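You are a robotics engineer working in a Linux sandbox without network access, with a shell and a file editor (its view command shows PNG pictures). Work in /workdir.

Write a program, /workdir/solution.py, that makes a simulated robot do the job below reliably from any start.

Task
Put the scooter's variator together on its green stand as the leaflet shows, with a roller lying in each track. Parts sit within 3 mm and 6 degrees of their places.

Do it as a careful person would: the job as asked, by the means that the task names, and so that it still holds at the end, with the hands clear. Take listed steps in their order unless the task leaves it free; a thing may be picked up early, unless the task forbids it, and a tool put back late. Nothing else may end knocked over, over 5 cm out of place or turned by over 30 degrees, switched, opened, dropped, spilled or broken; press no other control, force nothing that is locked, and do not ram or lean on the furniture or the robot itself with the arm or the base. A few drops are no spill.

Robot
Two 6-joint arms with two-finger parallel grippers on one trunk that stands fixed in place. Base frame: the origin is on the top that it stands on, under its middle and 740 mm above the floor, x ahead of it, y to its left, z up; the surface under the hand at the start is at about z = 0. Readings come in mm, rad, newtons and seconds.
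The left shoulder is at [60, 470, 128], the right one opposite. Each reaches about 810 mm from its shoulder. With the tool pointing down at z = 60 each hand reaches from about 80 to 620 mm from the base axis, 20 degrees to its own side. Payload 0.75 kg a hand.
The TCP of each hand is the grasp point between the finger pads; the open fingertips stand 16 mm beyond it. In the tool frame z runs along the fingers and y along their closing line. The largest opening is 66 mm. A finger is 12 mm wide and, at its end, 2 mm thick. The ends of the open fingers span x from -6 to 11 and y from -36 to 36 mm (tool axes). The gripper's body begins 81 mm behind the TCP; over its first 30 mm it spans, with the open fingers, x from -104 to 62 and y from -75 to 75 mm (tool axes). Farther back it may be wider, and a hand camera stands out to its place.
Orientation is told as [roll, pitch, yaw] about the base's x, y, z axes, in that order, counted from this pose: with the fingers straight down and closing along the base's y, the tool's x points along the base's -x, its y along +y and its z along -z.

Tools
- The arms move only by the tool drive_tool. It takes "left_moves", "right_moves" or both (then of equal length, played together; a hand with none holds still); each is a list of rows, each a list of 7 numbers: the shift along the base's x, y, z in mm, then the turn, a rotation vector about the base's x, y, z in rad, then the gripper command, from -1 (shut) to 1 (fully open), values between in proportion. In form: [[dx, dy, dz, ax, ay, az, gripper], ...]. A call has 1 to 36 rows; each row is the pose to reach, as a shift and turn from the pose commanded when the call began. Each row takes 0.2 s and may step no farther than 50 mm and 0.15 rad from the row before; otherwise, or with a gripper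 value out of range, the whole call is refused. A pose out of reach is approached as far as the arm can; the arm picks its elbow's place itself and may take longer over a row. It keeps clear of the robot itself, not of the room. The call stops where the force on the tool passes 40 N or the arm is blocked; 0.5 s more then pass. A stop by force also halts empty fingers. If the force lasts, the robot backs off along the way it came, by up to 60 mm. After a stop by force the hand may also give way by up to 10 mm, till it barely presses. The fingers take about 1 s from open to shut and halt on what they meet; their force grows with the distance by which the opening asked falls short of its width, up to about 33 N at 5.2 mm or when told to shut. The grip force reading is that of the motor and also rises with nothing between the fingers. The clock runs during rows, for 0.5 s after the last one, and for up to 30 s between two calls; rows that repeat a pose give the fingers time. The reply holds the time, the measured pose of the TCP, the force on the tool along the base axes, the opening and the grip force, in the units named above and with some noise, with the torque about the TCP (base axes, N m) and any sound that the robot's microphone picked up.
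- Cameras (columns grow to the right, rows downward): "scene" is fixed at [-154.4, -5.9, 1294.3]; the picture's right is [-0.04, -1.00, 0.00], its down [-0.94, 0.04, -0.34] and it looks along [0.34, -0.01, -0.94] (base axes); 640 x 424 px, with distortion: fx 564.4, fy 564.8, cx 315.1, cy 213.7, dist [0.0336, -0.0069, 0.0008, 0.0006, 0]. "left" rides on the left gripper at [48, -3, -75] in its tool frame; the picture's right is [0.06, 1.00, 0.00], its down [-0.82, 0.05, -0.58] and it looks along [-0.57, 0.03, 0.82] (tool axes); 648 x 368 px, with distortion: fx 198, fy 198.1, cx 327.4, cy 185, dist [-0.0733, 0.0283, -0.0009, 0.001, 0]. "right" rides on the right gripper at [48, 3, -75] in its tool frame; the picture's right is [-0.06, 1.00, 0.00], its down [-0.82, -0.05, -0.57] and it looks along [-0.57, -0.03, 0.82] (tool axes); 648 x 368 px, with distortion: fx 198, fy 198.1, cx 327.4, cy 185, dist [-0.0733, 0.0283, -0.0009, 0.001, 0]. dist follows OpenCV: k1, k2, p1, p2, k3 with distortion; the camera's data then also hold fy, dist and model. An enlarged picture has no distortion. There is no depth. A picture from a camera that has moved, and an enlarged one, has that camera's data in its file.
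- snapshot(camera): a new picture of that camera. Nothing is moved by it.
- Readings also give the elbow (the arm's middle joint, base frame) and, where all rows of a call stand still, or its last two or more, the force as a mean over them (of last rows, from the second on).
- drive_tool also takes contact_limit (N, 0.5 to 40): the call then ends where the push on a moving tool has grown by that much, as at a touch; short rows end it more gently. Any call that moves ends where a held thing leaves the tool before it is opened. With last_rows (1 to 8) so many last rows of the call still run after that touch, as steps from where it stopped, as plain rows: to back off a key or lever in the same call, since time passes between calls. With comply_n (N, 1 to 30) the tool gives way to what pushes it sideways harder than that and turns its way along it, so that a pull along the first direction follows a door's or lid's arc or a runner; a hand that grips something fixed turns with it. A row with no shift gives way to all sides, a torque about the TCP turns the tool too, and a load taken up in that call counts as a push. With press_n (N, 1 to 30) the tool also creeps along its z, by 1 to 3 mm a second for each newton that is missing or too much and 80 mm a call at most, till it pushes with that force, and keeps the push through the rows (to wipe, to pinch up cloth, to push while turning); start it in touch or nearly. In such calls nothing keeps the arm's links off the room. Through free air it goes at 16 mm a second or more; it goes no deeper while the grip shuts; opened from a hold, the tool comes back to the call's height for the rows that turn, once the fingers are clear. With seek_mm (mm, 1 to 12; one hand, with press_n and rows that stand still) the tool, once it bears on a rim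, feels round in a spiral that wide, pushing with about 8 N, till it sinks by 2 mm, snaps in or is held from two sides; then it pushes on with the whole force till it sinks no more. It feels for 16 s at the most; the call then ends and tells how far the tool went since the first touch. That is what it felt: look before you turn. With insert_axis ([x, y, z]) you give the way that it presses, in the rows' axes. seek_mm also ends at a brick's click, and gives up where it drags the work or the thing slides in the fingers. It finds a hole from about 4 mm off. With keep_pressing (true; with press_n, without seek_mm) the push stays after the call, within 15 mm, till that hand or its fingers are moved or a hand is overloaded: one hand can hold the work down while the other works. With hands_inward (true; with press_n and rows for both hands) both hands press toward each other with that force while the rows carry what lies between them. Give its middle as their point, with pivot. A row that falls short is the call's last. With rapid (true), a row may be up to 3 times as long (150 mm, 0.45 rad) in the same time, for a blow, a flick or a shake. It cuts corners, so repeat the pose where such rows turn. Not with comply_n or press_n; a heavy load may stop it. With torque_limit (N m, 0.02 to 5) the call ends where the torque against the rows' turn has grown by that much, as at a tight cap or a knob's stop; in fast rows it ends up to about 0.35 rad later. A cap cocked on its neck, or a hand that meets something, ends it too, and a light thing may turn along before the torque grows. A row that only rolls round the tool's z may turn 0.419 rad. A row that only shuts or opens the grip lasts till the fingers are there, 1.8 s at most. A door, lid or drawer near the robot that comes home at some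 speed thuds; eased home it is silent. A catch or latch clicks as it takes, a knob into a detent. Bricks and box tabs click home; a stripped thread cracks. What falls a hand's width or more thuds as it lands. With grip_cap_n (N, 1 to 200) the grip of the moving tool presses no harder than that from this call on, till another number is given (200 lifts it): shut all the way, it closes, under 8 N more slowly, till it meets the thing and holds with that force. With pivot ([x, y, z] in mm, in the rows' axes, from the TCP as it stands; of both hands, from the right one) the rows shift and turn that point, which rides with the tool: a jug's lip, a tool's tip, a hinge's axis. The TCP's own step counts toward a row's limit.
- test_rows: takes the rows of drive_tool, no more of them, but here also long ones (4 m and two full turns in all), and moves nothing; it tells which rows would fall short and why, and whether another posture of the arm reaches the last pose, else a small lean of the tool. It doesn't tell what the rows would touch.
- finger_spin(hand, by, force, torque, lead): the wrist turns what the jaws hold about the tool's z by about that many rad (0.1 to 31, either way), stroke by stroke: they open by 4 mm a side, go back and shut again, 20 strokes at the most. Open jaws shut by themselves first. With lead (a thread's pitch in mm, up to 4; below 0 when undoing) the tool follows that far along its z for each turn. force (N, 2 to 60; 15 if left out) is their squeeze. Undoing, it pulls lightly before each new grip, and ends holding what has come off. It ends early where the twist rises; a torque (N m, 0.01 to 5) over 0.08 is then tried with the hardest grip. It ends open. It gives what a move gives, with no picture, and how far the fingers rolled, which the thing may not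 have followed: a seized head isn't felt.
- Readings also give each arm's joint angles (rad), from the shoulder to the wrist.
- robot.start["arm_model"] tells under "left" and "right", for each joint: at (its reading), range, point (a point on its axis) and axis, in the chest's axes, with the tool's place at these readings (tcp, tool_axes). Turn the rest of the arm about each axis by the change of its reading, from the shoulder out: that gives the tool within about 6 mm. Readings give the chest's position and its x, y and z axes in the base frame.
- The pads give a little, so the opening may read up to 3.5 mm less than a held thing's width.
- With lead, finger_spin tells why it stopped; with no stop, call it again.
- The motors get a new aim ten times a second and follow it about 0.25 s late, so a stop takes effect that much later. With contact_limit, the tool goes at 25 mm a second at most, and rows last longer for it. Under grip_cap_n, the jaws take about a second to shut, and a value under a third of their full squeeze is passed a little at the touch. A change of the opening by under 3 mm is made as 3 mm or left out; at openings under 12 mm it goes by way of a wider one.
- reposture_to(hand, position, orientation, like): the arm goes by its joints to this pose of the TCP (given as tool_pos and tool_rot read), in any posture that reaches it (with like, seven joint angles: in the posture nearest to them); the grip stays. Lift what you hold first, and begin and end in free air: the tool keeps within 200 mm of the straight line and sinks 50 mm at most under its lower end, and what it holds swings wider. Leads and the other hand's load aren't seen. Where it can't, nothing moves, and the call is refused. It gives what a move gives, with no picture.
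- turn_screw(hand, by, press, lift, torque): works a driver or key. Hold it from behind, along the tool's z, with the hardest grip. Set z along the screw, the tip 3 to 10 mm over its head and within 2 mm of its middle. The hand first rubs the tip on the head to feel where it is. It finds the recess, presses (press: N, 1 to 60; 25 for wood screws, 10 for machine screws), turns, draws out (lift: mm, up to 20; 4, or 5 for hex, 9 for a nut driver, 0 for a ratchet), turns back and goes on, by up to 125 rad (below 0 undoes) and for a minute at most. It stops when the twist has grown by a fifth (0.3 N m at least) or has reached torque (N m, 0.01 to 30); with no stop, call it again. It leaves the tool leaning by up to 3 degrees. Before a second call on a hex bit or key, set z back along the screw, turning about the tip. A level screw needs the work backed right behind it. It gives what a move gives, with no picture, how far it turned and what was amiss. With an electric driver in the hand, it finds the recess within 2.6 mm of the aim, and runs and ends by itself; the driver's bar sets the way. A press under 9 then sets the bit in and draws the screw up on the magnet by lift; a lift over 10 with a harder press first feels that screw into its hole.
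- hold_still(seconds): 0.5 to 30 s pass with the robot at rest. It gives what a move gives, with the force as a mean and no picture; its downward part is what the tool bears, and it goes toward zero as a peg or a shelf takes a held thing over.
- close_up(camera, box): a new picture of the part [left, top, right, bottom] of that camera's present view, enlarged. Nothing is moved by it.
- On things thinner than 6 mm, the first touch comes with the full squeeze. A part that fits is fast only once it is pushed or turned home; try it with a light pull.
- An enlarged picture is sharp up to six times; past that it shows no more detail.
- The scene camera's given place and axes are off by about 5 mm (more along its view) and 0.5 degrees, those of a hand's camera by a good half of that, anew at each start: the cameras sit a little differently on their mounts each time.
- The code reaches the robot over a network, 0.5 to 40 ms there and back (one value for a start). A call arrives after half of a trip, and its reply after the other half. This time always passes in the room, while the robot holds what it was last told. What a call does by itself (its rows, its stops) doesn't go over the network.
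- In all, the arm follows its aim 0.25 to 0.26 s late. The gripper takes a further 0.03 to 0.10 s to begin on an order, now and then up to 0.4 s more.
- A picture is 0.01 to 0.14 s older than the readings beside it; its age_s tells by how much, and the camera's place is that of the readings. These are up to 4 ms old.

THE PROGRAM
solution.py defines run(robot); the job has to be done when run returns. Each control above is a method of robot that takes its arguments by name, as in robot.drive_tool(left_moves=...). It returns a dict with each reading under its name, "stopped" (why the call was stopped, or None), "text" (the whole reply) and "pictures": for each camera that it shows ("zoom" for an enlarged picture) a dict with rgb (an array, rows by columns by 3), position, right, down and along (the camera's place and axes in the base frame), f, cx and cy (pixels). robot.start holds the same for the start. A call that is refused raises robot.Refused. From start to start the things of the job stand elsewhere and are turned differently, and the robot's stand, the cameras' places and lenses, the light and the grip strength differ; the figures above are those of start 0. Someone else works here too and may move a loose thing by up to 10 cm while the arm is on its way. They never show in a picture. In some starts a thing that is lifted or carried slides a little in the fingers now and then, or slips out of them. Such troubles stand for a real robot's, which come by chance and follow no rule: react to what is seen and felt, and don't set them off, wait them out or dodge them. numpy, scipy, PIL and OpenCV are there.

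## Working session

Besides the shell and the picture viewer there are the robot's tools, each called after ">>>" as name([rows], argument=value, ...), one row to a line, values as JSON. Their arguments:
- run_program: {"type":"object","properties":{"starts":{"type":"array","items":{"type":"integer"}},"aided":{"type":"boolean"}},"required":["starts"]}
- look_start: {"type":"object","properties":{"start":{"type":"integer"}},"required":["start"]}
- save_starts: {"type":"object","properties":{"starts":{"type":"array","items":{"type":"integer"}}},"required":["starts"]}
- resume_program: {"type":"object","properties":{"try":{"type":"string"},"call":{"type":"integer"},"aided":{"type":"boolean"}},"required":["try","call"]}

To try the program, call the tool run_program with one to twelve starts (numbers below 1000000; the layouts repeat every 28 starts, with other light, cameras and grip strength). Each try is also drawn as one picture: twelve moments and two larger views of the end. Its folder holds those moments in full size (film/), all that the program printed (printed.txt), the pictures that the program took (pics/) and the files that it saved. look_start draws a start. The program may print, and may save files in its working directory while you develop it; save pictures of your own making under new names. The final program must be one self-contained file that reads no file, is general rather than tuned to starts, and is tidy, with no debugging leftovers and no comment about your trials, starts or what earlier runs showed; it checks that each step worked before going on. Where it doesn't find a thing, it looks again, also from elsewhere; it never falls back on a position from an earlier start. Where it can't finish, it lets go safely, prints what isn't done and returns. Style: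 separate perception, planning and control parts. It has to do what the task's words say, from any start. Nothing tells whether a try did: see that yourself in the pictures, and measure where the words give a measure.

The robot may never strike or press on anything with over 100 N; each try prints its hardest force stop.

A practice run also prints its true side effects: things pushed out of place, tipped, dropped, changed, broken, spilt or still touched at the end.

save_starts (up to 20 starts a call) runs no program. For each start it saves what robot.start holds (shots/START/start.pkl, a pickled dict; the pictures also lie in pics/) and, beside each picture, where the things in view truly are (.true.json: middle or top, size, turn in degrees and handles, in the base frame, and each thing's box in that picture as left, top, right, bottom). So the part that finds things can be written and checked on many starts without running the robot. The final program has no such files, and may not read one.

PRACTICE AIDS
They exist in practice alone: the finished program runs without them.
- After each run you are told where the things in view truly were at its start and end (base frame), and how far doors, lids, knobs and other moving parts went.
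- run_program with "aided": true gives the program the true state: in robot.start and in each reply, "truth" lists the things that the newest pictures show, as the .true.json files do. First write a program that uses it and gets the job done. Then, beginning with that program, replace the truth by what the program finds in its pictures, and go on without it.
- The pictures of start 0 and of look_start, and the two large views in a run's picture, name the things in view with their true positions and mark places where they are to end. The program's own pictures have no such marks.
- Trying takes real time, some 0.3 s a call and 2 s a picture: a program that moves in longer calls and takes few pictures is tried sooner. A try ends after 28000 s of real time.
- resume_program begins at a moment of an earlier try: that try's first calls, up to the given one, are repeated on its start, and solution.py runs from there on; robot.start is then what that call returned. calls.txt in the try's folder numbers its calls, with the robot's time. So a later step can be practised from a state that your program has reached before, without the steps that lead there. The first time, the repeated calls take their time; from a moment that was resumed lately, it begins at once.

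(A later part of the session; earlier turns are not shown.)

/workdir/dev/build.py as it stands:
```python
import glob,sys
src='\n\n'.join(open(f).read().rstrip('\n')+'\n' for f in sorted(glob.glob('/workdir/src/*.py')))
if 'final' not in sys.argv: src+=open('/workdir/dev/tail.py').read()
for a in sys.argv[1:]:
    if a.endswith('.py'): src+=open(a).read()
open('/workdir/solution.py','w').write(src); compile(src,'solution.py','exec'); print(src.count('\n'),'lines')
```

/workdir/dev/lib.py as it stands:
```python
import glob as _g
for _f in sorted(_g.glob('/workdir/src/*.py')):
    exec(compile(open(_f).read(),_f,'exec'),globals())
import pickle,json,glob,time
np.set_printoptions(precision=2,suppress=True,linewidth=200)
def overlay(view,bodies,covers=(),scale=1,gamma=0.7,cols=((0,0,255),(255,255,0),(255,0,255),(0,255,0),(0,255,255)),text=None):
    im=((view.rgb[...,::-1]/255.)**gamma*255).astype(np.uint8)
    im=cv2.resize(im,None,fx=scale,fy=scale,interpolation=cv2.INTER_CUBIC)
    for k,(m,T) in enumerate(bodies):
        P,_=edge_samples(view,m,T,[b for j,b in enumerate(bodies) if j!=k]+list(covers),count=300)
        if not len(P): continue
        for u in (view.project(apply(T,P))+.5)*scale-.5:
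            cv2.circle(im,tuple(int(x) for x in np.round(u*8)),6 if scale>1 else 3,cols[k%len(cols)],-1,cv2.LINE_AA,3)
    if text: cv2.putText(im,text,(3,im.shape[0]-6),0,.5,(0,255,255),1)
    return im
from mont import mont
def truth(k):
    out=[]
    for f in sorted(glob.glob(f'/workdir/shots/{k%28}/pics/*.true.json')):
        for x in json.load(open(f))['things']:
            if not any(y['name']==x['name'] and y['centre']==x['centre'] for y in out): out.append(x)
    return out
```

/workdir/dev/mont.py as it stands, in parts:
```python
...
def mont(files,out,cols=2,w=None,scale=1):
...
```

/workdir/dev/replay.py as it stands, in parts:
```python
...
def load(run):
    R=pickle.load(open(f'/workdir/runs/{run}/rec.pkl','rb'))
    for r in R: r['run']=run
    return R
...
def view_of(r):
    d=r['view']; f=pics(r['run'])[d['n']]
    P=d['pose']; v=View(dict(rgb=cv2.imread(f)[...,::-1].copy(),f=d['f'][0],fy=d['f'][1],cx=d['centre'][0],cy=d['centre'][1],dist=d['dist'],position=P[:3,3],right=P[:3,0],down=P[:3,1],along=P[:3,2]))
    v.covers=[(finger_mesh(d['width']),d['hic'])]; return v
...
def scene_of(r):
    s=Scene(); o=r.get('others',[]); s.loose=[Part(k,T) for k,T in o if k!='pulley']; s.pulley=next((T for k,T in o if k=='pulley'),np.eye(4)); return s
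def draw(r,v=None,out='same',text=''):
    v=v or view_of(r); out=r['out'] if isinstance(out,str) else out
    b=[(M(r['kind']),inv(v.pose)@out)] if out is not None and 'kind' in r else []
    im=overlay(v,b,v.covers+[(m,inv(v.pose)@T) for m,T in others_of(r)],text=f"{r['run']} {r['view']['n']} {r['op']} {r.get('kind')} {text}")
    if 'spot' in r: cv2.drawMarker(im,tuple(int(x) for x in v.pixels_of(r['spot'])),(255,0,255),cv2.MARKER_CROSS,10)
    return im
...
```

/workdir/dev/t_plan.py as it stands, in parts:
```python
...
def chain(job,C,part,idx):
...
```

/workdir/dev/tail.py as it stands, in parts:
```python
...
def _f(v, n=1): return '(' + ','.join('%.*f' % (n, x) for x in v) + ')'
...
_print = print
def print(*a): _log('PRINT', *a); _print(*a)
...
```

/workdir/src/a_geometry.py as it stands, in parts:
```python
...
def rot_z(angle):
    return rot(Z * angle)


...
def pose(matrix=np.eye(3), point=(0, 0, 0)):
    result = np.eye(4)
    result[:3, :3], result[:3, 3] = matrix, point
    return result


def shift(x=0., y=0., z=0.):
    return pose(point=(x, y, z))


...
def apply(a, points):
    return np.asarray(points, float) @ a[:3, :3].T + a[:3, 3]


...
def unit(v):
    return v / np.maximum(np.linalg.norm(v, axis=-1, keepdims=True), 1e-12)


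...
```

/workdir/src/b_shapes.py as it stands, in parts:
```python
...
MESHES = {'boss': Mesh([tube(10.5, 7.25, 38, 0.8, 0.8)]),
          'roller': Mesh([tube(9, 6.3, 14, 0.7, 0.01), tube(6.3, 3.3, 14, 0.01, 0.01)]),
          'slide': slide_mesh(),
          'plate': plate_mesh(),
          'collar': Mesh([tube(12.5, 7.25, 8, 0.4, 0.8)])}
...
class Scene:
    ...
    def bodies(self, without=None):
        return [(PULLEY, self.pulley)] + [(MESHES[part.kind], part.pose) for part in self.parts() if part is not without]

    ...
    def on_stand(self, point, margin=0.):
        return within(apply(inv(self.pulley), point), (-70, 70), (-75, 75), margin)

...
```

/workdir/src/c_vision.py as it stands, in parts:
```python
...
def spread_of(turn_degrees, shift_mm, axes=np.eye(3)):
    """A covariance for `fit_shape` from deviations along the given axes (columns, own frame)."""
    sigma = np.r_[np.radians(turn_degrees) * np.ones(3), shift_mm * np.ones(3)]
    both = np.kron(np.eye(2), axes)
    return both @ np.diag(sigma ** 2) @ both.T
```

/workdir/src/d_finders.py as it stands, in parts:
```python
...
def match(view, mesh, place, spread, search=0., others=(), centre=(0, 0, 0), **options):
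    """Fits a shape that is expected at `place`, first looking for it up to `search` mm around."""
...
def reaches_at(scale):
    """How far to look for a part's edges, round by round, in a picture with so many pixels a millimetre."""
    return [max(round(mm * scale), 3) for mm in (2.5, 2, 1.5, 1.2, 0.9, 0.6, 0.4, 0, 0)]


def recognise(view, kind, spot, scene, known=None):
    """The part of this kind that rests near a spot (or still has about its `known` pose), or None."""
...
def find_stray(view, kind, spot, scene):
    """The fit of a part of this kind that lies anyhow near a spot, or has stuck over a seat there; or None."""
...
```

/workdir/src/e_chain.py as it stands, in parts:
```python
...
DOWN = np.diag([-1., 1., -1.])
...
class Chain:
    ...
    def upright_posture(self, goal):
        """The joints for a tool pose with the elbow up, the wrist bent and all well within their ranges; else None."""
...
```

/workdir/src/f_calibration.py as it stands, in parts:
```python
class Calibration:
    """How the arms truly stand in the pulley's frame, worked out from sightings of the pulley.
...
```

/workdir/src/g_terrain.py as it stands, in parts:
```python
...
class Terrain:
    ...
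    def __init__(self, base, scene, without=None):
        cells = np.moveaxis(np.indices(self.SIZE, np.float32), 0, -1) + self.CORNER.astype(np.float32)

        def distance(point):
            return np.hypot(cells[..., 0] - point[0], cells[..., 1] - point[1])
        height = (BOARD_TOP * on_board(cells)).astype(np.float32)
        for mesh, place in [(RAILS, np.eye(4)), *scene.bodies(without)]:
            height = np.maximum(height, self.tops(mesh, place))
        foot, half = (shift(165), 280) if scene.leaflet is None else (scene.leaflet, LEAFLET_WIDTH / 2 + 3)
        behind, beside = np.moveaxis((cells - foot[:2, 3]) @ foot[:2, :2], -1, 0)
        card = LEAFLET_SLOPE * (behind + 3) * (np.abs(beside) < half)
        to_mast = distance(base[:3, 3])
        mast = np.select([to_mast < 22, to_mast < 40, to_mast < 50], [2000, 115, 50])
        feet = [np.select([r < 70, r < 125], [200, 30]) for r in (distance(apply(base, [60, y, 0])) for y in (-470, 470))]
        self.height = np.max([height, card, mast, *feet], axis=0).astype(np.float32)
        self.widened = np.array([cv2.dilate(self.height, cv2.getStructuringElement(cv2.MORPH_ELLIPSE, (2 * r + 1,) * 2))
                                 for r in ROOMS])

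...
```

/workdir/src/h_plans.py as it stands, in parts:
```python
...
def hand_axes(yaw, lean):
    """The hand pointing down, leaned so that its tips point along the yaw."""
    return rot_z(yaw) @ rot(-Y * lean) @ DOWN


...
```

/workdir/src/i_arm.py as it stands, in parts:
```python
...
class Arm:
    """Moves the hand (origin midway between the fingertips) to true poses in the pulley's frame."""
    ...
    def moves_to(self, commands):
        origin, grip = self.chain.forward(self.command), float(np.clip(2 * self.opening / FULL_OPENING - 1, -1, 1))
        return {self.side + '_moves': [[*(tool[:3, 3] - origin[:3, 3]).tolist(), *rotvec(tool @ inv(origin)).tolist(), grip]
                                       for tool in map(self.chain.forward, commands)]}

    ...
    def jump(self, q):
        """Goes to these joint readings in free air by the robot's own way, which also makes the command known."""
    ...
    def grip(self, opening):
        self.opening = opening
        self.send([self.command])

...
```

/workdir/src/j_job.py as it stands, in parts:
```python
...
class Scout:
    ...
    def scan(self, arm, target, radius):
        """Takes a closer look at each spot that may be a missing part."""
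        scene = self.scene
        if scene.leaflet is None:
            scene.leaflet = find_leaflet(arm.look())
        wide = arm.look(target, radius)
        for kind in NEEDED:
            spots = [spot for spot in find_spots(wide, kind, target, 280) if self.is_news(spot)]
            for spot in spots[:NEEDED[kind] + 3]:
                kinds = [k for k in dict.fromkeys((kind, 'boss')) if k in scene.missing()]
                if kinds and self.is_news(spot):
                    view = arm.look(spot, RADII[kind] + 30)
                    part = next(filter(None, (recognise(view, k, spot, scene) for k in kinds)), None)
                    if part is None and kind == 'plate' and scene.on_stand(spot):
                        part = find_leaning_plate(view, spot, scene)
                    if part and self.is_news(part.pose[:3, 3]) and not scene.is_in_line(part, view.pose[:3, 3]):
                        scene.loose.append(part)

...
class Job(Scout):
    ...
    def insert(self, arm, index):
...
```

```bash
cd /workdir && cat src/d_finders.py
```

```text
# ----------------------------------------------------------------------------------------------
# Perception: finding the fingers, the pulley and the parts. Poses are in the frame of `view.pose`.
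# ----------------------------------------------------------------------------------------------

def match(view, mesh, place, spread, search=0., others=(), centre=(0, 0, 0), **options):
    """Fits a shape that is expected at `place`, first looking for it up to `search` mm around."""
    covers = view.covers_with(others)
    start = expected = inv(view.pose) @ place
    if search:
        radius = search * view.f[0] / max(apply(expected, centre)[2], 20)
        start, _ = search_shift(view, mesh, expected, radius, covers, centre=centre)
        start = pose(expected[:3, :3], apply(start, centre) - expected[:3, :3] @ centre)
    fit = fit_shape(view, mesh, start, spread, covers, expected=expected, **options)
    return fit._replace(pose=view.pose @ fit.pose)


def find_fingers(view, expected, width):
    """The hand's pose in the camera's frame, from the outline of the open fingers."""
    mesh = finger_mesh(width)
    fits = []
    for depth in np.arange(-9, 10, 3):
        start = shift(z=depth) @ expected
        samples = edge_samples(view, mesh, start, count=100, outline_only=True)
        start, _ = search_shift(view, mesh, start, 0.1 * view.f[0], samples=samples)
        fits.append(fit_shape(view, mesh, pose(expected[:3, :3], start[:3, 3]), spread_of(0.3, 5), expected=expected,
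                              reaches=(16, 12, 8, 6, 4, 4, 3, 3, 3), outline_only=True))
    return max(fits, key=lambda fit: fit.score)


def find_stand(view, base):
    """The middle of the greenest patch of the stand's size on the work top."""
    cell = 4.
    xs, ys = np.meshgrid(np.arange(120, 480, cell), np.arange(-400, 400, cell), indexing='ij')
    grid = apply(base, np.stack([xs, ys, np.full_like(xs, 19)], -1))
    pixels = view.pixels_of(grid)
    red, green, blue = np.moveaxis(np.log(view.sample(pixels)), -1, 0)
    greenness = np.clip(green - (red + blue) / 2, 0, 0.25) * view.inside(pixels)
    radius = np.hypot(*np.mgrid[-20:21, -20:21]) * cell
    ring = (((radius > 50) & (radius < 75)) - 1.5 * (radius < 35)).astype(np.float32)
    response = cv2.filter2D(greenness.astype(np.float32), -1, ring, borderType=cv2.BORDER_CONSTANT)
    return grid[np.unravel_index(response.argmax(), response.shape)] * [1, 1, 0]


def find_pulley(view, place, turns=(0,)):
    """The pulley's pose, looked for round a rough place, nearer and farther too, and at each of these turns."""
    centre, expected, starts = 50 * Z, inv(view.pose) @ place, []
    middle = apply(expected, centre)
    for depth in (0, -18, 18, -36):
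        found = [search_shift(view, PULLEY, shift(*depth * unit(middle)) @ expected @ pose(rot_z(turn)),
                              45 * view.f[0] / middle[2], view.covers, 5, centre) for turn in turns]
        starts += [start for start, _ in sorted(found, key=lambda pair: -pair[1])[:5]]
    for _ in range(3):
        fits = [fit_shape(view, PULLEY, start, spread_of(6, 20), view.covers, (14, 10, 8, 6, 5, 4, 3, 3, 3))
                for start in starts]
        best = max(fits, key=lambda fit: fit.score * (fit.count > 120))
        starts = [best.pose]
    return best._replace(pose=view.pose @ best.pose)


def is_pulley(fit):
    return fit.score > 0.45 and fit.count > 120


def find_leaflet(view):
    """The pose of the middle of the leaflet's foot, from the step in brightness along its rim; None if unclear."""
    half, up = LEAFLET_WIDTH / 2, unit(np.array([1, 0, LEAFLET_SLOPE]))
    rim = [(Y * y, up, -X) for y in np.linspace(-half + 8, half - 8, 24)]
    rim += [(Y * half * side + up * s, -side * Y, side * Y) for side in (-1, 1) for s in np.linspace(8, 150, 10)]
    probes = np.array([[point + 4 * inward, point + 4 * outward] for point, inward, outward in rim])
    shifts = np.array(list(product(range(150, 240, 3), range(-100, 101, 3), [0])))
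    whiteness, best = np.log(view.rgb[..., 2] + np.float32(8)), (3., None)
    for turn in np.radians(np.arange(-8, 8.1, 1.6)):
        pixels = view.pixels_of(probes @ rot_z(turn).T + shifts[:, None, None])
        values = view.sample(pixels, whiteness)
        scores = np.sum(np.clip(values[..., 0] - values[..., 1], -0.6, 0.6) * view.inside(pixels).all(-1), axis=1)
        if scores.max() > best[0]:
            best = scores.max(), pose(rot_z(turn), shifts[scores.argmax()])
    return best[1]


def likeness(kind, colours):
    """How much each colour stands out in the way that this kind of part does."""
    red, green, blue = np.moveaxis(np.log(colours + np.float32(8)), -1, 0)
    if kind in ('slide', 'plate'):
        return -(red + green) / 2
    return {'roller': red - green, 'collar': green - blue, 'boss': 1.5 * blue - 0.5 * red}[kind]


def find_spots(view, kind, middle, radius, least=0.12):
    """Places round a point where a small patch has the colour of this kind of part, the clearest first."""
    cell, length, blur, height = {'plate': (4, 29, 4, 20), 'boss': (1, 51, 4, 30)}.get(kind, (1, 35, 3, 14))
    steps = np.arange(-radius, radius + 1, cell)
    grid = np.stack(np.meshgrid(middle[0] + steps, middle[1] + steps, [height], indexing='ij'), -1)[:, :, 0]
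    pixels = view.pixels_of(grid)
    colours = cv2.GaussianBlur(view.rgb.astype(np.float32), (0, 0), 0.7)
    value = likeness(kind, view.sample(pixels, colours))
    value[~view.inside(pixels)] = np.median(likeness(kind, colours))
    background = np.full_like(value, -np.inf)
    for angle in np.arange(12) * np.pi / 12:
        ends = [np.round(length // 2 * (1 + s * np.array([np.cos(angle), np.sin(angle)]))).astype(int) for s in (-1, 1)]
        line = cv2.line(np.zeros((length, length), np.uint8), *(end.tolist() for end in ends), 1)
        background = np.maximum(background, cv2.morphologyEx(value, cv2.MORPH_OPEN, line))
    response = cv2.GaussianBlur(value - background, (0, 0), blur)
    peaks = (response >= cv2.dilate(response, np.ones((21, 21), np.uint8))) & (response > least)
    spots = grid[peaks][np.argsort(-response[peaks])]
    return spots[~hidden(apply(inv(view.pose), spots), view.covers)]


def colour_fit(view, kind, place, covers):
    """How well the part's colour fills its shape and ends at its outline, up to 1; 0 if it is not that part's."""
    mesh, seen = MESHES[kind], inv(view.pose) @ place
    distance, steps = np.linalg.norm(seen[:3, 3]), np.linspace(-1, 1, 35) * (mesh.radius + 4)
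    grid = np.stack(np.meshgrid(steps, steps, [distance]), -1).reshape(-1, 3) @ swing(Z, seen[:3, 3]).T
    pixels = view.project(grid)
    on = hidden(3 * grid, [(mesh, seen)])
    near, around = (cv2.dilate(on.reshape(35, 35).astype(np.uint8), np.ones((n, n), np.uint8)).ravel() for n in (3, 7))
    framed = view.inside(pixels) & ~hidden(grid, view.covers)
    if framed[on].mean() < 0.8:
        return 0.
    shown = framed & ~hidden(grid * (1 - 5 / distance), covers)
    if shown[on].mean() < (0.7 if kind == 'boss' else 0.25):
        return 0.
    on, off = on & shown, (around > near) & framed
    red, green, blue = np.log(view.sample(pixels, view.rgb) + 8.).T
    if kind == 'boss':
        steely = np.percentile(blue[on], 93) > np.median(blue[off]) and np.percentile((red - blue)[on], 10) < 0.3
        return steely * (0.55 if on_pulley(place[:3, 3]) else 0.8)
    if kind == 'plate':
        return 0.8 * (np.mean((np.abs(red - blue) > 0.7)[on]) < 0.03)
    orange = np.mean((red - green > 0.9 * (green - blue))[on]) > 0.25
    if kind in ('roller', 'collar') and orange != (kind == 'roller'):
        return 0.
    value, least = red - blue, 0.17
    if kind == 'slide':
        value, least = (-(red + green) / 2, 0.4) if on_pulley(place[:3, 3]) else (0.5 * red + 2.5 * blue - 4 * green, 0.2)
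    inner, outer = np.median(value[on]), np.median(value[off])
    level = (inner + outer) / 2
    return float(np.mean(value[on] > level) - np.mean(value[off] > level)) if inner - outer > least else 0.


def reaches_at(scale):
    """How far to look for a part's edges, round by round, in a picture with so many pixels a millimetre."""
    return [max(round(mm * scale), 3) for mm in (2.5, 2, 1.5, 1.2, 0.9, 0.6, 0.4, 0, 0)]


def recognise(view, kind, spot, scene, known=None):
    """The part of this kind that rests near a spot (or still has about its `known` pose), or None."""
    mesh, others, to_camera, eye = MESHES[kind], scene.bodies(), inv(view.pose), view.pose[:3, 3]
    covers = view.covers_with(others)
    scale = view.f[0] / np.linalg.norm(spot - eye)
    radius = {'roller': 9, 'slide': 9, 'collar': 14}.get(kind, 22) * scale

    def located(place):
        found, quality = search_shift(view, mesh, to_camera @ place, radius, covers, max(round(scale), 3))
        return quality, pose(place[:3, :3], view.at_height((view.pose @ found)[:3, 3], place[2, 3]))

    def refined(place, tilt=1., sink=0.6):
        spread = spread_of([tilt, tilt, 15], [8, 8, sink], place[:3, :3].T)
        return match(view, mesh, place, spread, others=others, reaches=reaches_at(scale))

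    def bevel_evidence(fit):
        expected_up = Z if known is None else known[:3, 2]
        return (fit.score - 0.4) * fit.count * (1 + 0.1 * fit.pose[:3, 2] @ (Z + expected_up))
    guesses = []
    for (matrix, lift, span), floor in product(RESTS[kind], scene.floors_near(spot, 25)):
        for yaw in np.radians(np.arange(0, span, {'slide': 20, 'roller': 15}.get(kind, 10))):
            quality, place = located(pose(rot_z(yaw) @ matrix, view.at_height(spot, floor + lift)))
            if floor in scene.floors_near(place[:3, 3], 7):
                guesses.append((quality, place))
    guesses = sorted(guesses, key=lambda guess: -guess[0])[:20 if kind == 'slide' else 8]
    fits = [refined(place) for _, place in guesses + ([] if known is None else [located(known)])]
    rated = []
    for fit in sorted(fits, key=evidence, reverse=True)[:4]:
        if kind == 'slide':
            fit = max(fit, refined(fit.pose @ UPSIDE_DOWN), key=bevel_evidence)
        depths = (0,) if known is None else (0, -3, 3)
        starts = [shift(*depth * unit(spot - eye)) @ fit.pose for depth in depths if fit.score > 0.3]
        leaning = max((refined(start, 8, 2) for start in starts), key=lambda fit: fit.score, default=fit)
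        fit = leaning if leaning.score > fit.score + 0.06 else fit
        colour = colour_fit(view, kind, fit.pose, covers) if fit.score > 0.45 else 0
        colour = max(colour, {'slide': 0.7, 'boss': 0.55}.get(kind, 0) * (known is not None))
        rated.append((evidence(fit) * colour, colour, fit))
    _, colour, fit = max(rated, key=lambda entry: entry[0], default=(0, 0, None))
    return Part(kind, fit.pose) if is_part(colour, fit) else None


def is_part(colour, fit):
    return colour > 0.5 and fit.score + 0.5 * colour > 0.95


def find_held(view, kind, hand, expected, others, radius):
    """The pose in the hand of a part that the fingers hold up to `radius` mm off what is expected, or None."""
    axes = expected[:3, :3].T
    starts = [turned(expected, rot(Y * turn)) for turn in ((0,) if kind == 'roller' else (0, -0.15, 0.15))]
    fits = [match(view, MESHES[kind], hand @ start, spread_of([1.5, 6, 3], [3, 0.6, 1.5], axes), search, others,
                  reaches=(14, 10, 8, 6, 5, 4, 3, 3, 3)) for start in starts for search in (0, radius)]
    best = max(fits, key=lambda fit: fit.score * np.sqrt(fit.count))
    return inv(hand) @ best.pose if best.score > 0.4 else None


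def lies_in(seat, place, distance, degrees):
    """Whether a part's pose is this near to that of its seat."""
    error = inv(seat.pose) @ place
    turn = np.arccos(min(abs(error[2, 2]), 1))
    if seat.kind in SPINS:
        turn = min(np.linalg.norm(rotvec(rot_z(spin) @ error[:3, :3])) for spin in SPINS[seat.kind])
    return np.linalg.norm(error[:3, 3]) < distance and turn < np.radians(degrees)


def is_seated(view, seat, others):
    """Whether a part is seen to lie in this seat."""
    spread = spread_of(2, [2, 2, 1.5], seat.pose[:3, :3].T)
    fit = max((match(view, MESHES[seat.kind], seat.pose, spread, search, others) for search in (0, 3)),
              key=lambda fit: fit.score)
    coloured = seat.kind == 'boss' or colour_fit(view, seat.kind, fit.pose, view.covers_with(others)) > 0.3
    return coloured and fit.score > 0.52 and lies_in(seat, fit.pose, 2.5, 5.5)


def stray_spots(view, kind, scene):
    """Where to look for a stray: all round the pulley for a grey part, else where its colour is unaccounted for."""
    if kind in ('boss', 'plate'):
        return apply(scene.pulley, [62 * Z] + [rot_z(angle) @ [28, 0, 62] for angle in TRACK_ANGLES])
    steps = np.arange(-50, 51.)
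    grid = np.stack(np.meshgrid(steps, steps, [62]), -1)[:, :, 0]
    points = apply(scene.pulley, grid)
    value = likeness(kind, view.sample(view.pixels_of(points), view.rgb))
    known = hidden(2 * apply(inv(view.pose), points.reshape(-1, 3)), view.covers_with(scene.bodies()[1:]))
    value[known.reshape(value.shape) | (np.hypot(grid[..., 0], grid[..., 1]) > 48)] = np.median(value)
    return [points.reshape(-1, 3)[cv2.GaussianBlur(value, (0, 0), 4).argmax()]]


def refit(view, kind, place, others):
    """Fits a part that need not rest squarely, from about this pose."""
    scale = view.f[0] / np.linalg.norm((place - view.pose)[:3, 3])
    spread = spread_of(6, [1.5, 1.5, 3], place[:3, :3].T)
    return max((match(view, MESHES[kind], shift(z=height) @ place, spread, search, others, reaches=reaches_at(scale))
                for height in (-3, 0, 3) for search in (0, 3)), key=evidence)


def find_stray(view, kind, spot, scene):
    """The fit of a part of this kind that lies anyhow near a spot, or has stuck over a seat there; or None."""
    mesh, others, eye = MESHES[kind], scene.bodies(), view.pose[:3, 3]
    scale = view.f[0] / np.linalg.norm(spot - eye)
    covers, step = view.covers_with(others), max(round(scale), 3)
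    discount(view, covers, step)
    guesses = [search_shift(view, mesh, inv(view.pose) @ pose(axes, spot + height * Z), 15 * scale, view.covers, step)
               for axes, height in zip(Rotation.random(600, random_state=0).as_matrix(), cycle((-3, 4, 11)))]
    starts = [view.pose @ place for place, _ in sorted(guesses, key=lambda guess: -guess[1])[:20]]
    starts += [shift(z=height) @ seat.pose for seat in map(scene.seat, scene.vacant()[:1])
               if seat.kind == kind and np.linalg.norm((seat.pose[:3, 3] - spot)[:2]) < 15 for height in range(2, 25, 4)]
    fits = [match(view, mesh, start, spread_of(15, 6), 0, others, reaches=reaches_at(scale)) for start in starts]
    fits = [refit(view, kind, fit.pose, others) for fit in sorted(fits, key=evidence, reverse=True)[:5]]
    rated = [(colour_fit(view, kind, fit.pose, covers), fit) for fit in fits]
    colour, fit = max(rated, key=lambda entry: entry[0] * evidence(entry[1]))
    return fit if is_part(colour, fit) and not scene.is_in_line(Part(kind, fit.pose), eye) else None


def find_leaning_plate(view, spot, scene):
    """The plate, if it leans on the pulley in line with a spot on the stand; else None."""
    fit = find_stray(view, 'plate', view.at_height(spot, 42), scene)
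    return Part('plate', fit.pose) if fit else None


def find_again(view, part, scene):
    """The part as a closer view shows it, or None if it is gone."""
    if not on_pulley(part.pose[:3, 3]):
        return recognise(view, part.kind, part.pose[:3, 3], scene, part.pose)
    fit = refit(view, part.kind, part.pose, scene.bodies())
    return Part(part.kind, fit.pose) if fit.score > 0.45 else None
```

```bash
cd /workdir && cat > /tmp/x_probe.py <<'E'

def _probe(robot):
    cal = Calibration(robot.start); arm = Arm(robot, 'right', cal)
    arm.jump(arm.chain.upright_posture(pose(DOWN, [150, 0, 120]))); arm.opening = 33
    def ok(tool):
        q = arm.chain.upright_posture(tool)
        if q is None: return None
        t = robot._r.test_rows(**arm.moves_to([q]))['text']
        return 'every row' in t
    for flip in (0, 1):
      for lean in (0, 20, 30, 40, 50):
        out = []
        for z in (5, 15, 25, 35, 45, 60, 80):
            lo, hi = 30., 142.
            for _ in range(6):
                x = (lo + hi) / 2
                axes = hand_axes(np.pi, np.radians(lean)) if flip else hand_axes(0, -np.radians(lean))
                r = ok(pose(axes, [x, 0, z]) @ shift(-3, 0, -13))
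                if r is None: break
                if r: hi = x
                else: lo = x
            out.append('%4.0f' % hi if r is not None else '  ?%d' % x)
        _print(flip, lean, _f(axes[:, 0]), ' '.join(out))
_run = _probe
E
python dev/build.py /tmp/x_probe.py
```

```text
2117 lines
```

>>> run_program(starts=[249], aided=true)

```text
start 249: the program ran to its end; ended at 13 s after 421 calls; force stops 0; side effects: none; picture: runs/038_start249/film.png
truly, at the start (base frame, mm): pulley boss middle [183.0, -266.0, 28.0], turned -85.0 degrees; roller weight middle [57.0, 23.0, 9.0], turned -5.0 degrees; roller weight middle [105.0, 46.0, 9.0], turned 48.0 degrees; roller weight middle [126.0, 208.0, 9.0], turned 102.0 degrees; roller weight middle [171.0, -71.0, 18.0], turned -139.0 degrees; roller weight middle [66.0, -80.0, 9.0], turned -115.0 degrees; roller weight middle [290.0, 187.0, 18.0], turned -157.0 degrees; slide piece middle [411.0, -70.0, 17.0], turned -130.0 degrees; slide piece middle [358.0, 144.0, 17.0], turned -81.0 degrees; slide piece middle [325.0, 300.0, 8.0], turned -18.0 degrees; ramp plate middle [260.0, -295.0, 23.0], turned -90.0 degrees; thrust collar middle [364.0, -217.0, 13.0], turned 86.0 degrees; variator pulley middle [275.0, -80.0, 47.0], turned -90.0 degrees; variator job board middle [290.0, -80.0, 15.0], turned -90.0 degrees; leaflet middle [566.0, -85.0, 133.0], turned -91.0 degrees
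truly, at the end (base frame, mm): pulley boss middle [183.0, -266.0, 28.0], turned -85.0 degrees; roller weight middle [57.0, 23.0, 9.0], turned -5.0 degrees; roller weight middle [105.0, 46.0, 9.0], turned 48.0 degrees; roller weight middle [126.0, 208.0, 9.0], turned 102.0 degrees; roller weight middle [171.0, -71.0, 18.0], turned -139.0 degrees; roller weight middle [66.0, -80.0, 9.0], turned -115.0 degrees; roller weight middle [290.0, 187.0, 18.0], turned -157.0 degrees; slide piece middle [411.0, -70.0, 17.0], turned -130.0 degrees; slide piece middle [358.0, 144.0, 17.0], turned -81.0 degrees; slide piece middle [325.0, 300.0, 8.0], turned -18.0 degrees; ramp plate middle [260.0, -295.0, 23.0], turned -90.0 degrees; thrust collar middle [364.0, -217.0, 13.0], turned 86.0 degrees; variator pulley middle [275.0, -80.0, 47.0], turned -90.0 degrees; variator job board middle [290.0, -80.0, 15.0], turned -90.0 degrees; leaflet middle [566.0, -85.0, 133.0], turned -91.0 degrees
0 0 (-1.0,0.0,0.0)   82   74   70   67   63   60   51
0 20 (-0.9,0.0,0.3)   42   48   49   49   49   32   32
0 30 (-0.9,0.0,0.5)   39   44   48   49   48   32   32
0 40 (-0.8,0.0,0.6)   35   42   49   49   49   32   32
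0 50 (-0.6,0.0,0.8)   32   39   49   49   48   32   32
1 0 (1.0,-0.0,0.0)  142  142  142  142  142  142  142
1 20 (0.9,-0.0,-0.3)   67   63   60   56   53   48   40
1 30 (0.9,-0.0,-0.5)   58   58   56   53   49   32   32
1 40 (0.8,-0.0,-0.6)   58   58   56   53   49   32   32
1 50 (0.6,-0.0,-0.8)   56   56   54   51   48   32   32
```

```bash
cd /workdir && cat > /tmp/x_probe.py <<'E'

def _probe(robot):
    cal = Calibration(robot.start); arm = Arm(robot, 'right', cal)
    arm.jump(arm.chain.upright_posture(pose(DOWN, [150, 0, 120]))); arm.grip(0)
    def ok(tool):
        q = arm.chain.upright_posture(tool)
        if q is None: return None
        t = robot._r.test_rows(**arm.moves_to([q]))['text']
        return 'every row' in t
    for az in (0, -45, -90):
        out = []
        for z in (20, 40, 50, 55, 60, 70, 80, 90, 100, 115, 130, 160, 200):
            lo, hi = -50., 78.
            for _ in range(7):
                x = (lo + hi) / 2
                axes = hand_axes(np.radians(az), -np.radians(55))
                r = ok(pose(axes, rot_z(np.radians(az)) @ [x, 0, z]) @ shift(-3, 0, -13))
                if r is None: break
                if r: hi = x
                else: lo = x
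            out.append('%d:%.0f' % (z, hi) if r is not None else '  ?%d' % x)
        _print(az, ' '.join(out))
    arm.grip(66)
    for k, (p, lean, az) in enumerate((([150, 0, 90], 60, 0), ([60, -130, 80], 60, -70))):
        arm.jump(arm.chain.upright_posture(pose(hand_axes(np.radians(az), -np.radians(lean)), p)))
        robot.snapshot(camera='right')
_run = _probe
E
python dev/build.py /tmp/x_probe.py
```

```text
2120 lines
```

>>> run_program(starts=[0], aided=true)

```text
start 0: the program ran to its end; ended at 13 s after 212 calls; force stops 0; side effects: none; picture: runs/039_start0/film.png
truly, at the start (base frame, mm): pulley boss middle [300.0, -215.0, 28.0], turned -115.0 degrees; roller weight middle [125.0, -47.0, 9.0], turned -105.0 degrees; roller weight middle [213.0, -59.0, 18.0], turned 28.0 degrees; roller weight middle [228.0, 179.0, 18.0], turned -172.0 degrees; roller weight middle [268.0, 127.0, 18.0], turned 58.0 degrees; roller weight middle [210.0, -126.0, 18.0], turned 79.0 degrees; roller weight middle [331.0, 175.0, 18.0], turned -84.0 degrees; slide piece middle [363.0, 54.0, 17.0], turned -132.0 degrees; slide piece middle [498.0, 144.0, 8.0], turned 158.0 degrees; slide piece middle [460.0, 137.0, 17.0], turned -14.0 degrees; ramp plate middle [310.0, -295.0, 23.0], turned -90.0 degrees; thrust collar middle [453.0, -13.0, 13.0], turned -127.0 degrees; variator pulley middle [325.0, -80.0, 47.0], turned -90.0 degrees; variator job board middle [340.0, -80.0, 15.0], turned -90.0 degrees; leaflet middle [619.0, -114.0, 133.0], turned -92.0 degrees
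truly, at the end (base frame, mm): pulley boss middle [300.0, -215.0, 28.0], turned -115.0 degrees; roller weight middle [125.0, -47.0, 9.0], turned -105.0 degrees; roller weight middle [213.0, -59.0, 18.0], turned 28.0 degrees; roller weight middle [228.0, 179.0, 18.0], turned -172.0 degrees; roller weight middle [268.0, 127.0, 18.0], turned 58.0 degrees; roller weight middle [210.0, -126.0, 18.0], turned 79.0 degrees; roller weight middle [331.0, 175.0, 18.0], turned -84.0 degrees; slide piece middle [363.0, 54.0, 17.0], turned -132.0 degrees; slide piece middle [498.0, 144.0, 8.0], turned 158.0 degrees; slide piece middle [460.0, 137.0, 17.0], turned -14.0 degrees; ramp plate middle [310.0, -295.0, 23.0], turned -90.0 degrees; thrust collar middle [453.0, -13.0, 13.0], turned -127.0 degrees; variator pulley middle [325.0, -80.0, 47.0], turned -90.0 degrees; variator job board middle [340.0, -80.0, 15.0], turned -90.0 degrees
0 20:54 40:59 50:54 55:50 60:38 70:38 80:38 90:37 100:29 115:18 130:13 160:3 200:-10
-45 20:58 40:60 50:56 55:52 60:39 70:40 80:40 90:38 100:35 115:20 130:16 160:3 200:-34
-90   ?14   ?14   ?14   ?14   ?14   ?14   ?62   ?14   ?14   ?14 130:78 160:78 200:78
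```

```bash
cd /workdir && ls runs/039_start0/pics | grep png; python -c "
import cv2,glob,numpy as np
fs=sorted(f for f in glob.glob('runs/039_start0/pics/*right.png'))[1:]
cv2.imwrite('/tmp/a.png',np.vstack([cv2.resize(cv2.imread(f),None,fx=1.5,fy=1.5) for f in fs]))"
```

```text
000_left.png
000_right.png
000_scene.png
212_right.png
214_right.png
```

View /tmp/a.png

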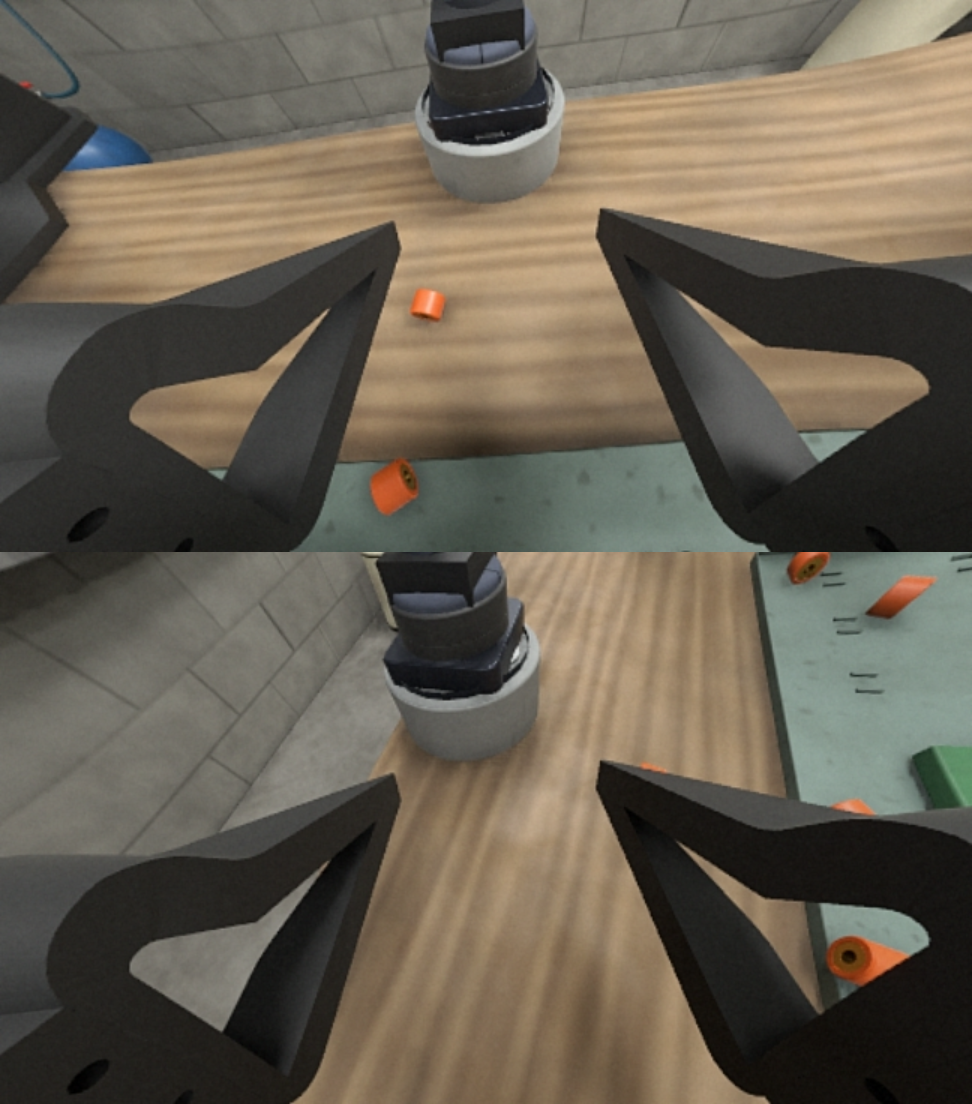

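```bash
cd /workdir && python - <<'E'
import sys; sys.path.insert(0,'/workdir/dev'); from ed import *
sub('src/g_terrain.py','''        to_mast = distance(base[:3, 3])
        mast = np.select([to_mast < 22, to_mast < 40, to_mast < 50], [2000, 115, 50])
''','''        to_mast, to_pole = distance(base[:3, 3]), distance(apply(base, -10 * X))
        mast = np.select([to_pole < 22, to_mast < 34, to_mast < 48], [2000, 98, 52])
''')
sub('src/j_job.py',"if part is None and kind == 'plate' and scene.on_stand(spot):","if part is None and 'plate' in kinds and scene.on_stand(spot):")
E
cat dev/t_map.py; cd dev; python replay.py 036_start257:76,80,89,92,101,112,115,128,132
```

```text
from t_plan import *
k=int(sys.argv[1]); kind=sys.argv[2]; xs=eval(sys.argv[3]); ys=eval(sys.argv[4]); C,job=setup(k); rng=np.random.default_rng(1)
idx={'boss':0,'roller':1,'slide':7,'plate':10,'collar':11}[kind]
for x in xs:
    s=''
    for y in ys:
        p=np.array([x,y,0.])-C
        if np.hypot(x,y)<62 or job.scene.on_stand(p,12) or job.scene.on_leaflet(p+[12,0,0]) or min(np.hypot(x-60,y-470),np.hypot(x-60,y+470))<135 or (on_board(p,12) and not on_board(p,-14)): s+='%-14s'%'.'; continue
        M,lift,_=RESTS[kind][int(sys.argv[5])]
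        part=Part(kind,pose(rot_z(rng.uniform(0,6.28))@M,p+[0,0,lift+BOARD_TOP*on_board(p)])); job.scene.loose=[part]; job.scene.seated=set(range(idx))
        for a in job.arms: a.q=a.joints_for(a.rest())
        r=chain(job,C,part,idx); s+='%-14s'%('FAIL' if 'FAIL' in r else r.replace(' ','')[:13])
    print('%4d'%x,s,flush=True)
```

View /tmp/a.png

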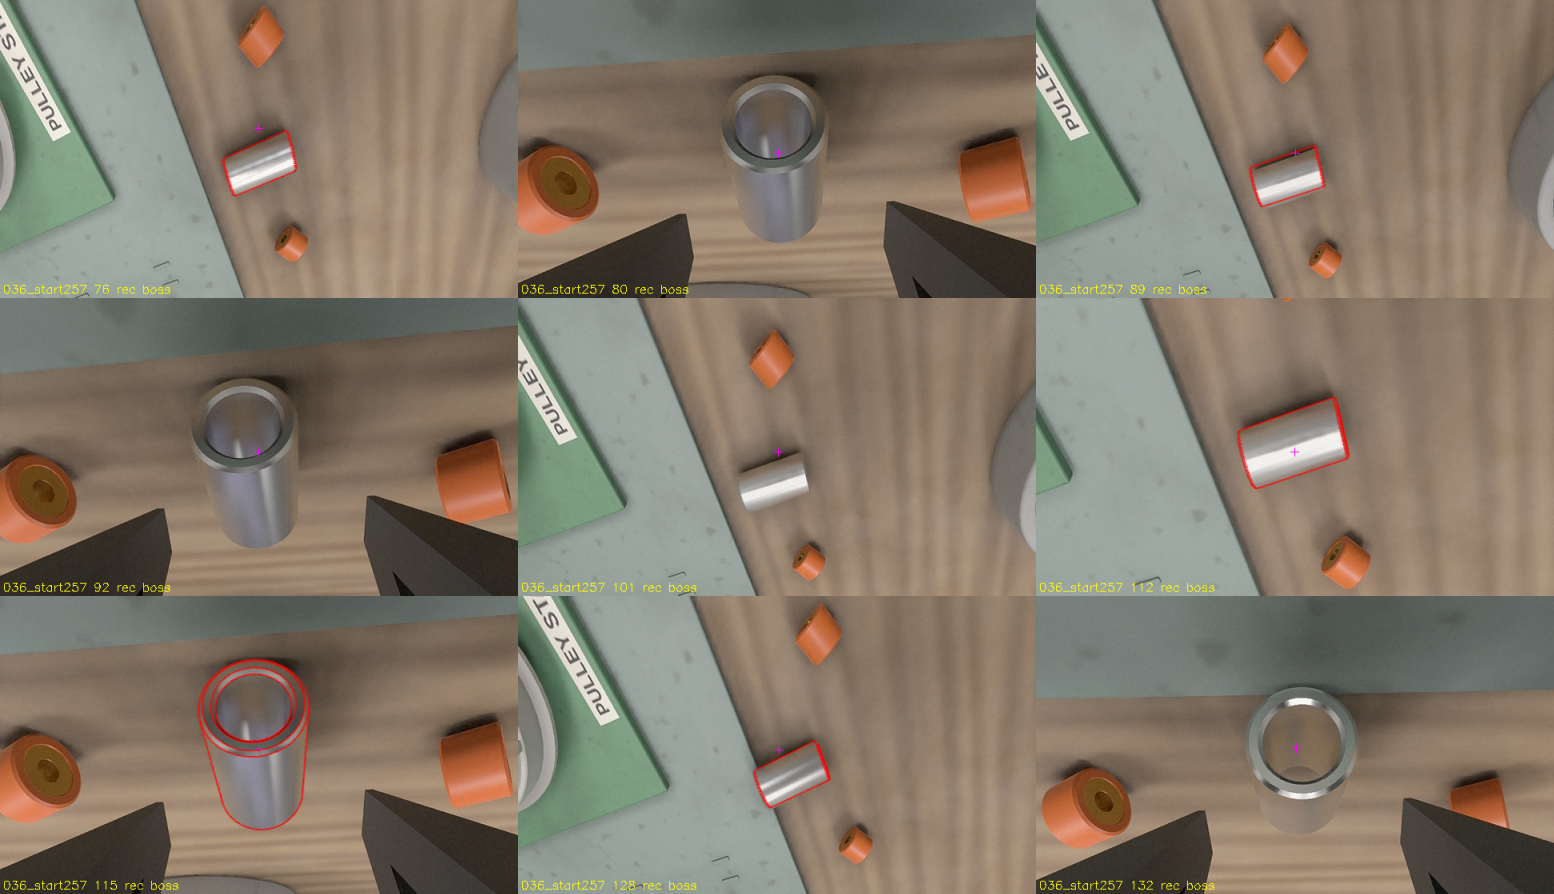

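```bash
cd /workdir/dev && cat > t_depth.py <<'E'
from replay import *
run=sys.argv[1]; ns=[int(x) for x in sys.argv[2].split(',')]; ims=[]
for r in load(run):
    if r['view']['n'] in ns and r['op']=='rec' and r['known'] is not None:
        v=view_of(r); sc=scene_of(r); kind=r['kind']; eye=v.pose[:3,3]; spot=r['spot']; known=r['known']
        print(r['view']['n'],'eye',eye,'spot',spot,'ray',unit(spot-eye), 'dist %.0f'%np.linalg.norm(spot-eye))
        scale=v.f[0]/np.linalg.norm(spot-eye); best=[]
        for d in range(-16,17,4):
            start=shift(*d*unit(spot-eye))@known
            f=match(v,MESHES[kind],start,spread_of([8,8,15],[8,8,2],known[:3,:3].T),12,sc.bodies(),reaches=reaches_at(scale))
            print('  ',d,'%.2f'%f.score,f.count,f.pose[:3,3],f.pose[:3,2]); best.append(f)
        ims.append(draw(r,v,max(best,key=evidence).pose))
mont(ims,'/tmp/a.png',3,scale=0.8)
E
python t_depth.py 036_start257 80,92,115,132; grep -n "hov boss" ../runs/036_start257/log.txt | cut -c1-130
```

```text
80 eye [-48.99  88.    67.93] spot [-154.23   90.87    7.99] ray [-0.87  0.02 -0.49] dist 121
   -16 0.27 861 [-148.86   92.97   17.96] [ 1.   -0.02 -0.07]
   -12 0.24 865 [-146.82   92.18   17.65] [ 1.    0.01 -0.02]
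   -8 0.87 803 [-154.     91.27   12.11] [ 1.   -0.01 -0.  ]
   -4 0.87 803 [-154.     91.26   12.11] [ 1.   -0.01 -0.  ]
   0 0.47 759 [-160.23   91.39    9.54] [ 1.   -0.   -0.03]
   4 0.47 759 [-160.23   91.4     9.54] [ 1.   -0.   -0.03]
   8 0.47 759 [-160.2    91.43    9.55] [ 1.   -0.   -0.03]
   12 0.42 713 [-166.69   91.81    6.78] [ 1.   -0.01 -0.06]
   16 0.42 713 [-166.71   91.82    6.76] [ 1.   -0.01 -0.06]
92 eye [-50.77  83.43  72.89] spot [-153.35   89.06    6.91] ray [-0.84  0.05 -0.54] dist 122
   -16 0.23 876 [-147.73   92.18   18.43] [-1.    0.05 -0.  ]
   -12 0.77 828 [-153.68   91.18   11.99] [-1.    0.01 -0.  ]
   -8 0.85 804 [-153.88   91.17   11.91] [-1.    0.01 -0.  ]
   -4 0.86 804 [-153.88   91.17   11.91] [-1.    0.01 -0.  ]
   0 0.85 803 [-153.89   91.17   11.9 ] [-1.    0.01 -0.  ]
   4 0.48 758 [-159.67   91.49    9.2 ] [-1.   -0.    0.03]
   8 0.48 758 [-159.69   91.48    9.18] [-1.   -0.    0.03]
   12 0.43 714 [-165.85   92.26    6.21] [-1.    0.    0.06]
   16 0.43 714 [-165.86   92.26    6.2 ] [-1.    0.    0.06]
115 eye [-49.33  87.76  71.34] spot [-153.84   90.72   10.66] ray [-0.86  0.02 -0.5 ] dist 121
   -16 0.41 857 [-147.96   92.57   16.84] [ 1.   -0.06 -0.05]
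   -12 0.38 867 [-146.93   91.95   17.47] [ 1.   -0.02 -0.04]
   -8 0.87 799 [-153.98   91.23   12.08] [ 1.   -0.01  0.  ]
   -4 0.87 799 [-153.98   91.24   12.08] [ 1.   -0.01  0.  ]
   0 0.87 799 [-153.98   91.23   12.07] [ 1.   -0.01  0.  ]
   4 0.87 799 [-153.98   91.23   12.07] [ 1.   -0.01  0.  ]
   8 0.48 752 [-159.96   91.37    9.43] [ 1.   -0.   -0.03]
   12 0.48 752 [-159.97   91.38    9.42] [ 1.   -0.   -0.03]
   16 0.43 709 [-166.29   91.89    6.5 ] [ 1.   -0.   -0.06]
132 eye [-39.24  95.19  79.44] spot [-136.69   91.16    9.86] ray [-0.81 -0.03 -0.58] dist 120
   -16 0.23 912 [-130.02   88.86   26.89] [1.   0.06 0.06]
   -12 0.21 862 [-134.85   89.67   24.72] [1.   0.09 0.03]
   -8 0.43 832 [-137.81   89.72   20.18] [1.   0.06 0.08]
   -4 0.25 815 [-139.41   89.56   20.11] [0.99 0.05 0.1 ]
   0 0.22 805 [-140.58   89.91   19.31] [1.   0.01 0.09]
   4 0.28 777 [-141.4    88.84   16.37] [0.99 0.07 0.12]
   8 0.31 700 [-148.24   88.57   11.92] [0.99 0.04 0.15]
   12 0.31 741 [-148.16   90.97   11.85] [0.99 0.01 0.17]
   16 0.31 733 [-149.61   90.86   10.04] [0.98 0.03 0.2 ]
37: 63    55 hov boss (-118,92,28) -> (-117.5,91.5,29.1) z(0.0,0.0,1.0) yaw -1 fit 0.87 815 col 0.80
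53: 80    84 hov boss (-154,91,8) -> None fit 0.47 755 col 0.80
63: 92   104 hov boss (-153,89,7) -> None fit 0.48 756 col 0.80
84:115   127 hov boss (-154,91,11) -> (-154.0,91.2,12.1) z(1.0,-0.0,0.0) yaw -90 fit 0.87 800 col 0.80
101:132   160 hov boss (-137,91,10) -> None fit 0.30 427 col 0.55
111:144   182 hov boss (-136,91,11) -> (-136.2,90.8,15.9) z(1.0,0.0,0.3) yaw -48 fit 0.78 651 col 0.80
124:158   212 hov boss (-1,-126,30) -> (-1.5,-127.1,28.8) z(0.0,0.0,1.0) yaw -1 fit 0.82 803 col 0.80
```

```bash
cd /workdir && python - <<'E'
import sys; sys.path.insert(0,'/workdir/dev'); from ed import *
sub('src/d_finders.py',"depths = (0,) if known is None else (0, -3, 3)","depths = (0,) if known is None else (0, -3, 3, -7, 7)")
E
cd dev && cat > t_hov.py <<'E'
from replay import *
import time
runs=[os.path.basename(d) for p in sys.argv[2:] for d in sorted(glob.glob('/workdir/runs/'+p))]
mode=sys.argv[1]
for run in runs:
  for k,r in enumerate(load(run)):
    if r['op']=='rec' and r['known'] is not None and (mode=='all' or r['out'] is None):
        v=view_of(r); sc=scene_of(r); t=time.time(); p=recognise(v,r['kind'],r['spot'],sc,r['known']); t=time.time()-t
        if (p is None)!=(r['out'] is None): print(run,r['view']['n'],r['kind'],'old',None if r['out'] is None else r['out'][:3,3],'new',None if p is None else p.pose[:3,3])
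        elif p is not None and np.linalg.norm((p.pose-r['out'])[:3,3])>0.5: print(run,r['view']['n'],r['kind'],'moved',(p.pose-r['out'])[:3,3],p.pose[:3,3])
        if p is None:
            t=time.time(); f=find_stray(v,r['kind'],r['spot'],sc); print(run,r['view']['n'],r['kind'],'stray',f and (round(f.score,2),f.pose[:3,3],f.pose[:3,2]),'%.0fs'%(time.time()-t),flush=True)
E
(OMP_NUM_THREADS=1 timeout 550 python t_hov.py none '036*' '032*' '028*' '027*' > /tmp/o1.txt 2>&1 &) ; OMP_NUM_THREADS=1 timeout 550 python t_hov.py all '036_start25[0-7]' > /tmp/o2.txt 2>&1; cat /tmp/o1.txt; echo; cat /tmp/o2.txt
```

```text
036_start250 84 roller stray None 3s
036_start250 238 roller stray None 2s
036_start251 207 roller stray None 3s
036_start257 80 boss old None new [-154.     91.27   12.11]
036_start257 92 boss old None new [-153.88   91.17   11.9 ]
036_start257 132 boss stray (0.93, array([-136.19,   90.64,   16.44]), array([-0.96, -0.01, -0.28])) 2s
036_start257 355 slide stray None 1s
036_start259 290 slide stray None 2s
032_start240 140 roller stray None 3s
032_start245 286 slide stray None 2s
032_start248 298 slide stray None 2s
032_start249 174 roller stray None 2s
028_start204 219 roller stray (0.67, array([ 77.7 , -51.98,   3.08]), array([-0.03, -0.06, -1.  ])) 3s
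028_start204 230 roller stray None 2s
028_start204 259 roller stray None 3s
028_start204 276 roller stray None 2s
028_start204 287 roller old None new [-78.34 236.79   0.34]
028_start221 95 roller stray None 3s
028_start222 80 roller stray None 3s
028_start223 102 roller stray None 2s
028_start226 257 slide stray None 2s
027_start202 68 boss stray None 2s
027_start219 60 boss stray None 2s
027_start220 294 slide stray None 2s

036_start250 84 roller stray None 3s
036_start250 238 roller stray None 3s
036_start251 207 roller stray None 3s
036_start257 80 boss old None new [-154.     91.27   12.11]
036_start257 92 boss old None new [-153.88   91.17   11.9 ]
036_start257 132 boss stray (0.93, array([-136.19,   90.64,   16.44]), array([-0.96, -0.01, -0.28])) 2s
036_start257 355 slide stray None 2s
```

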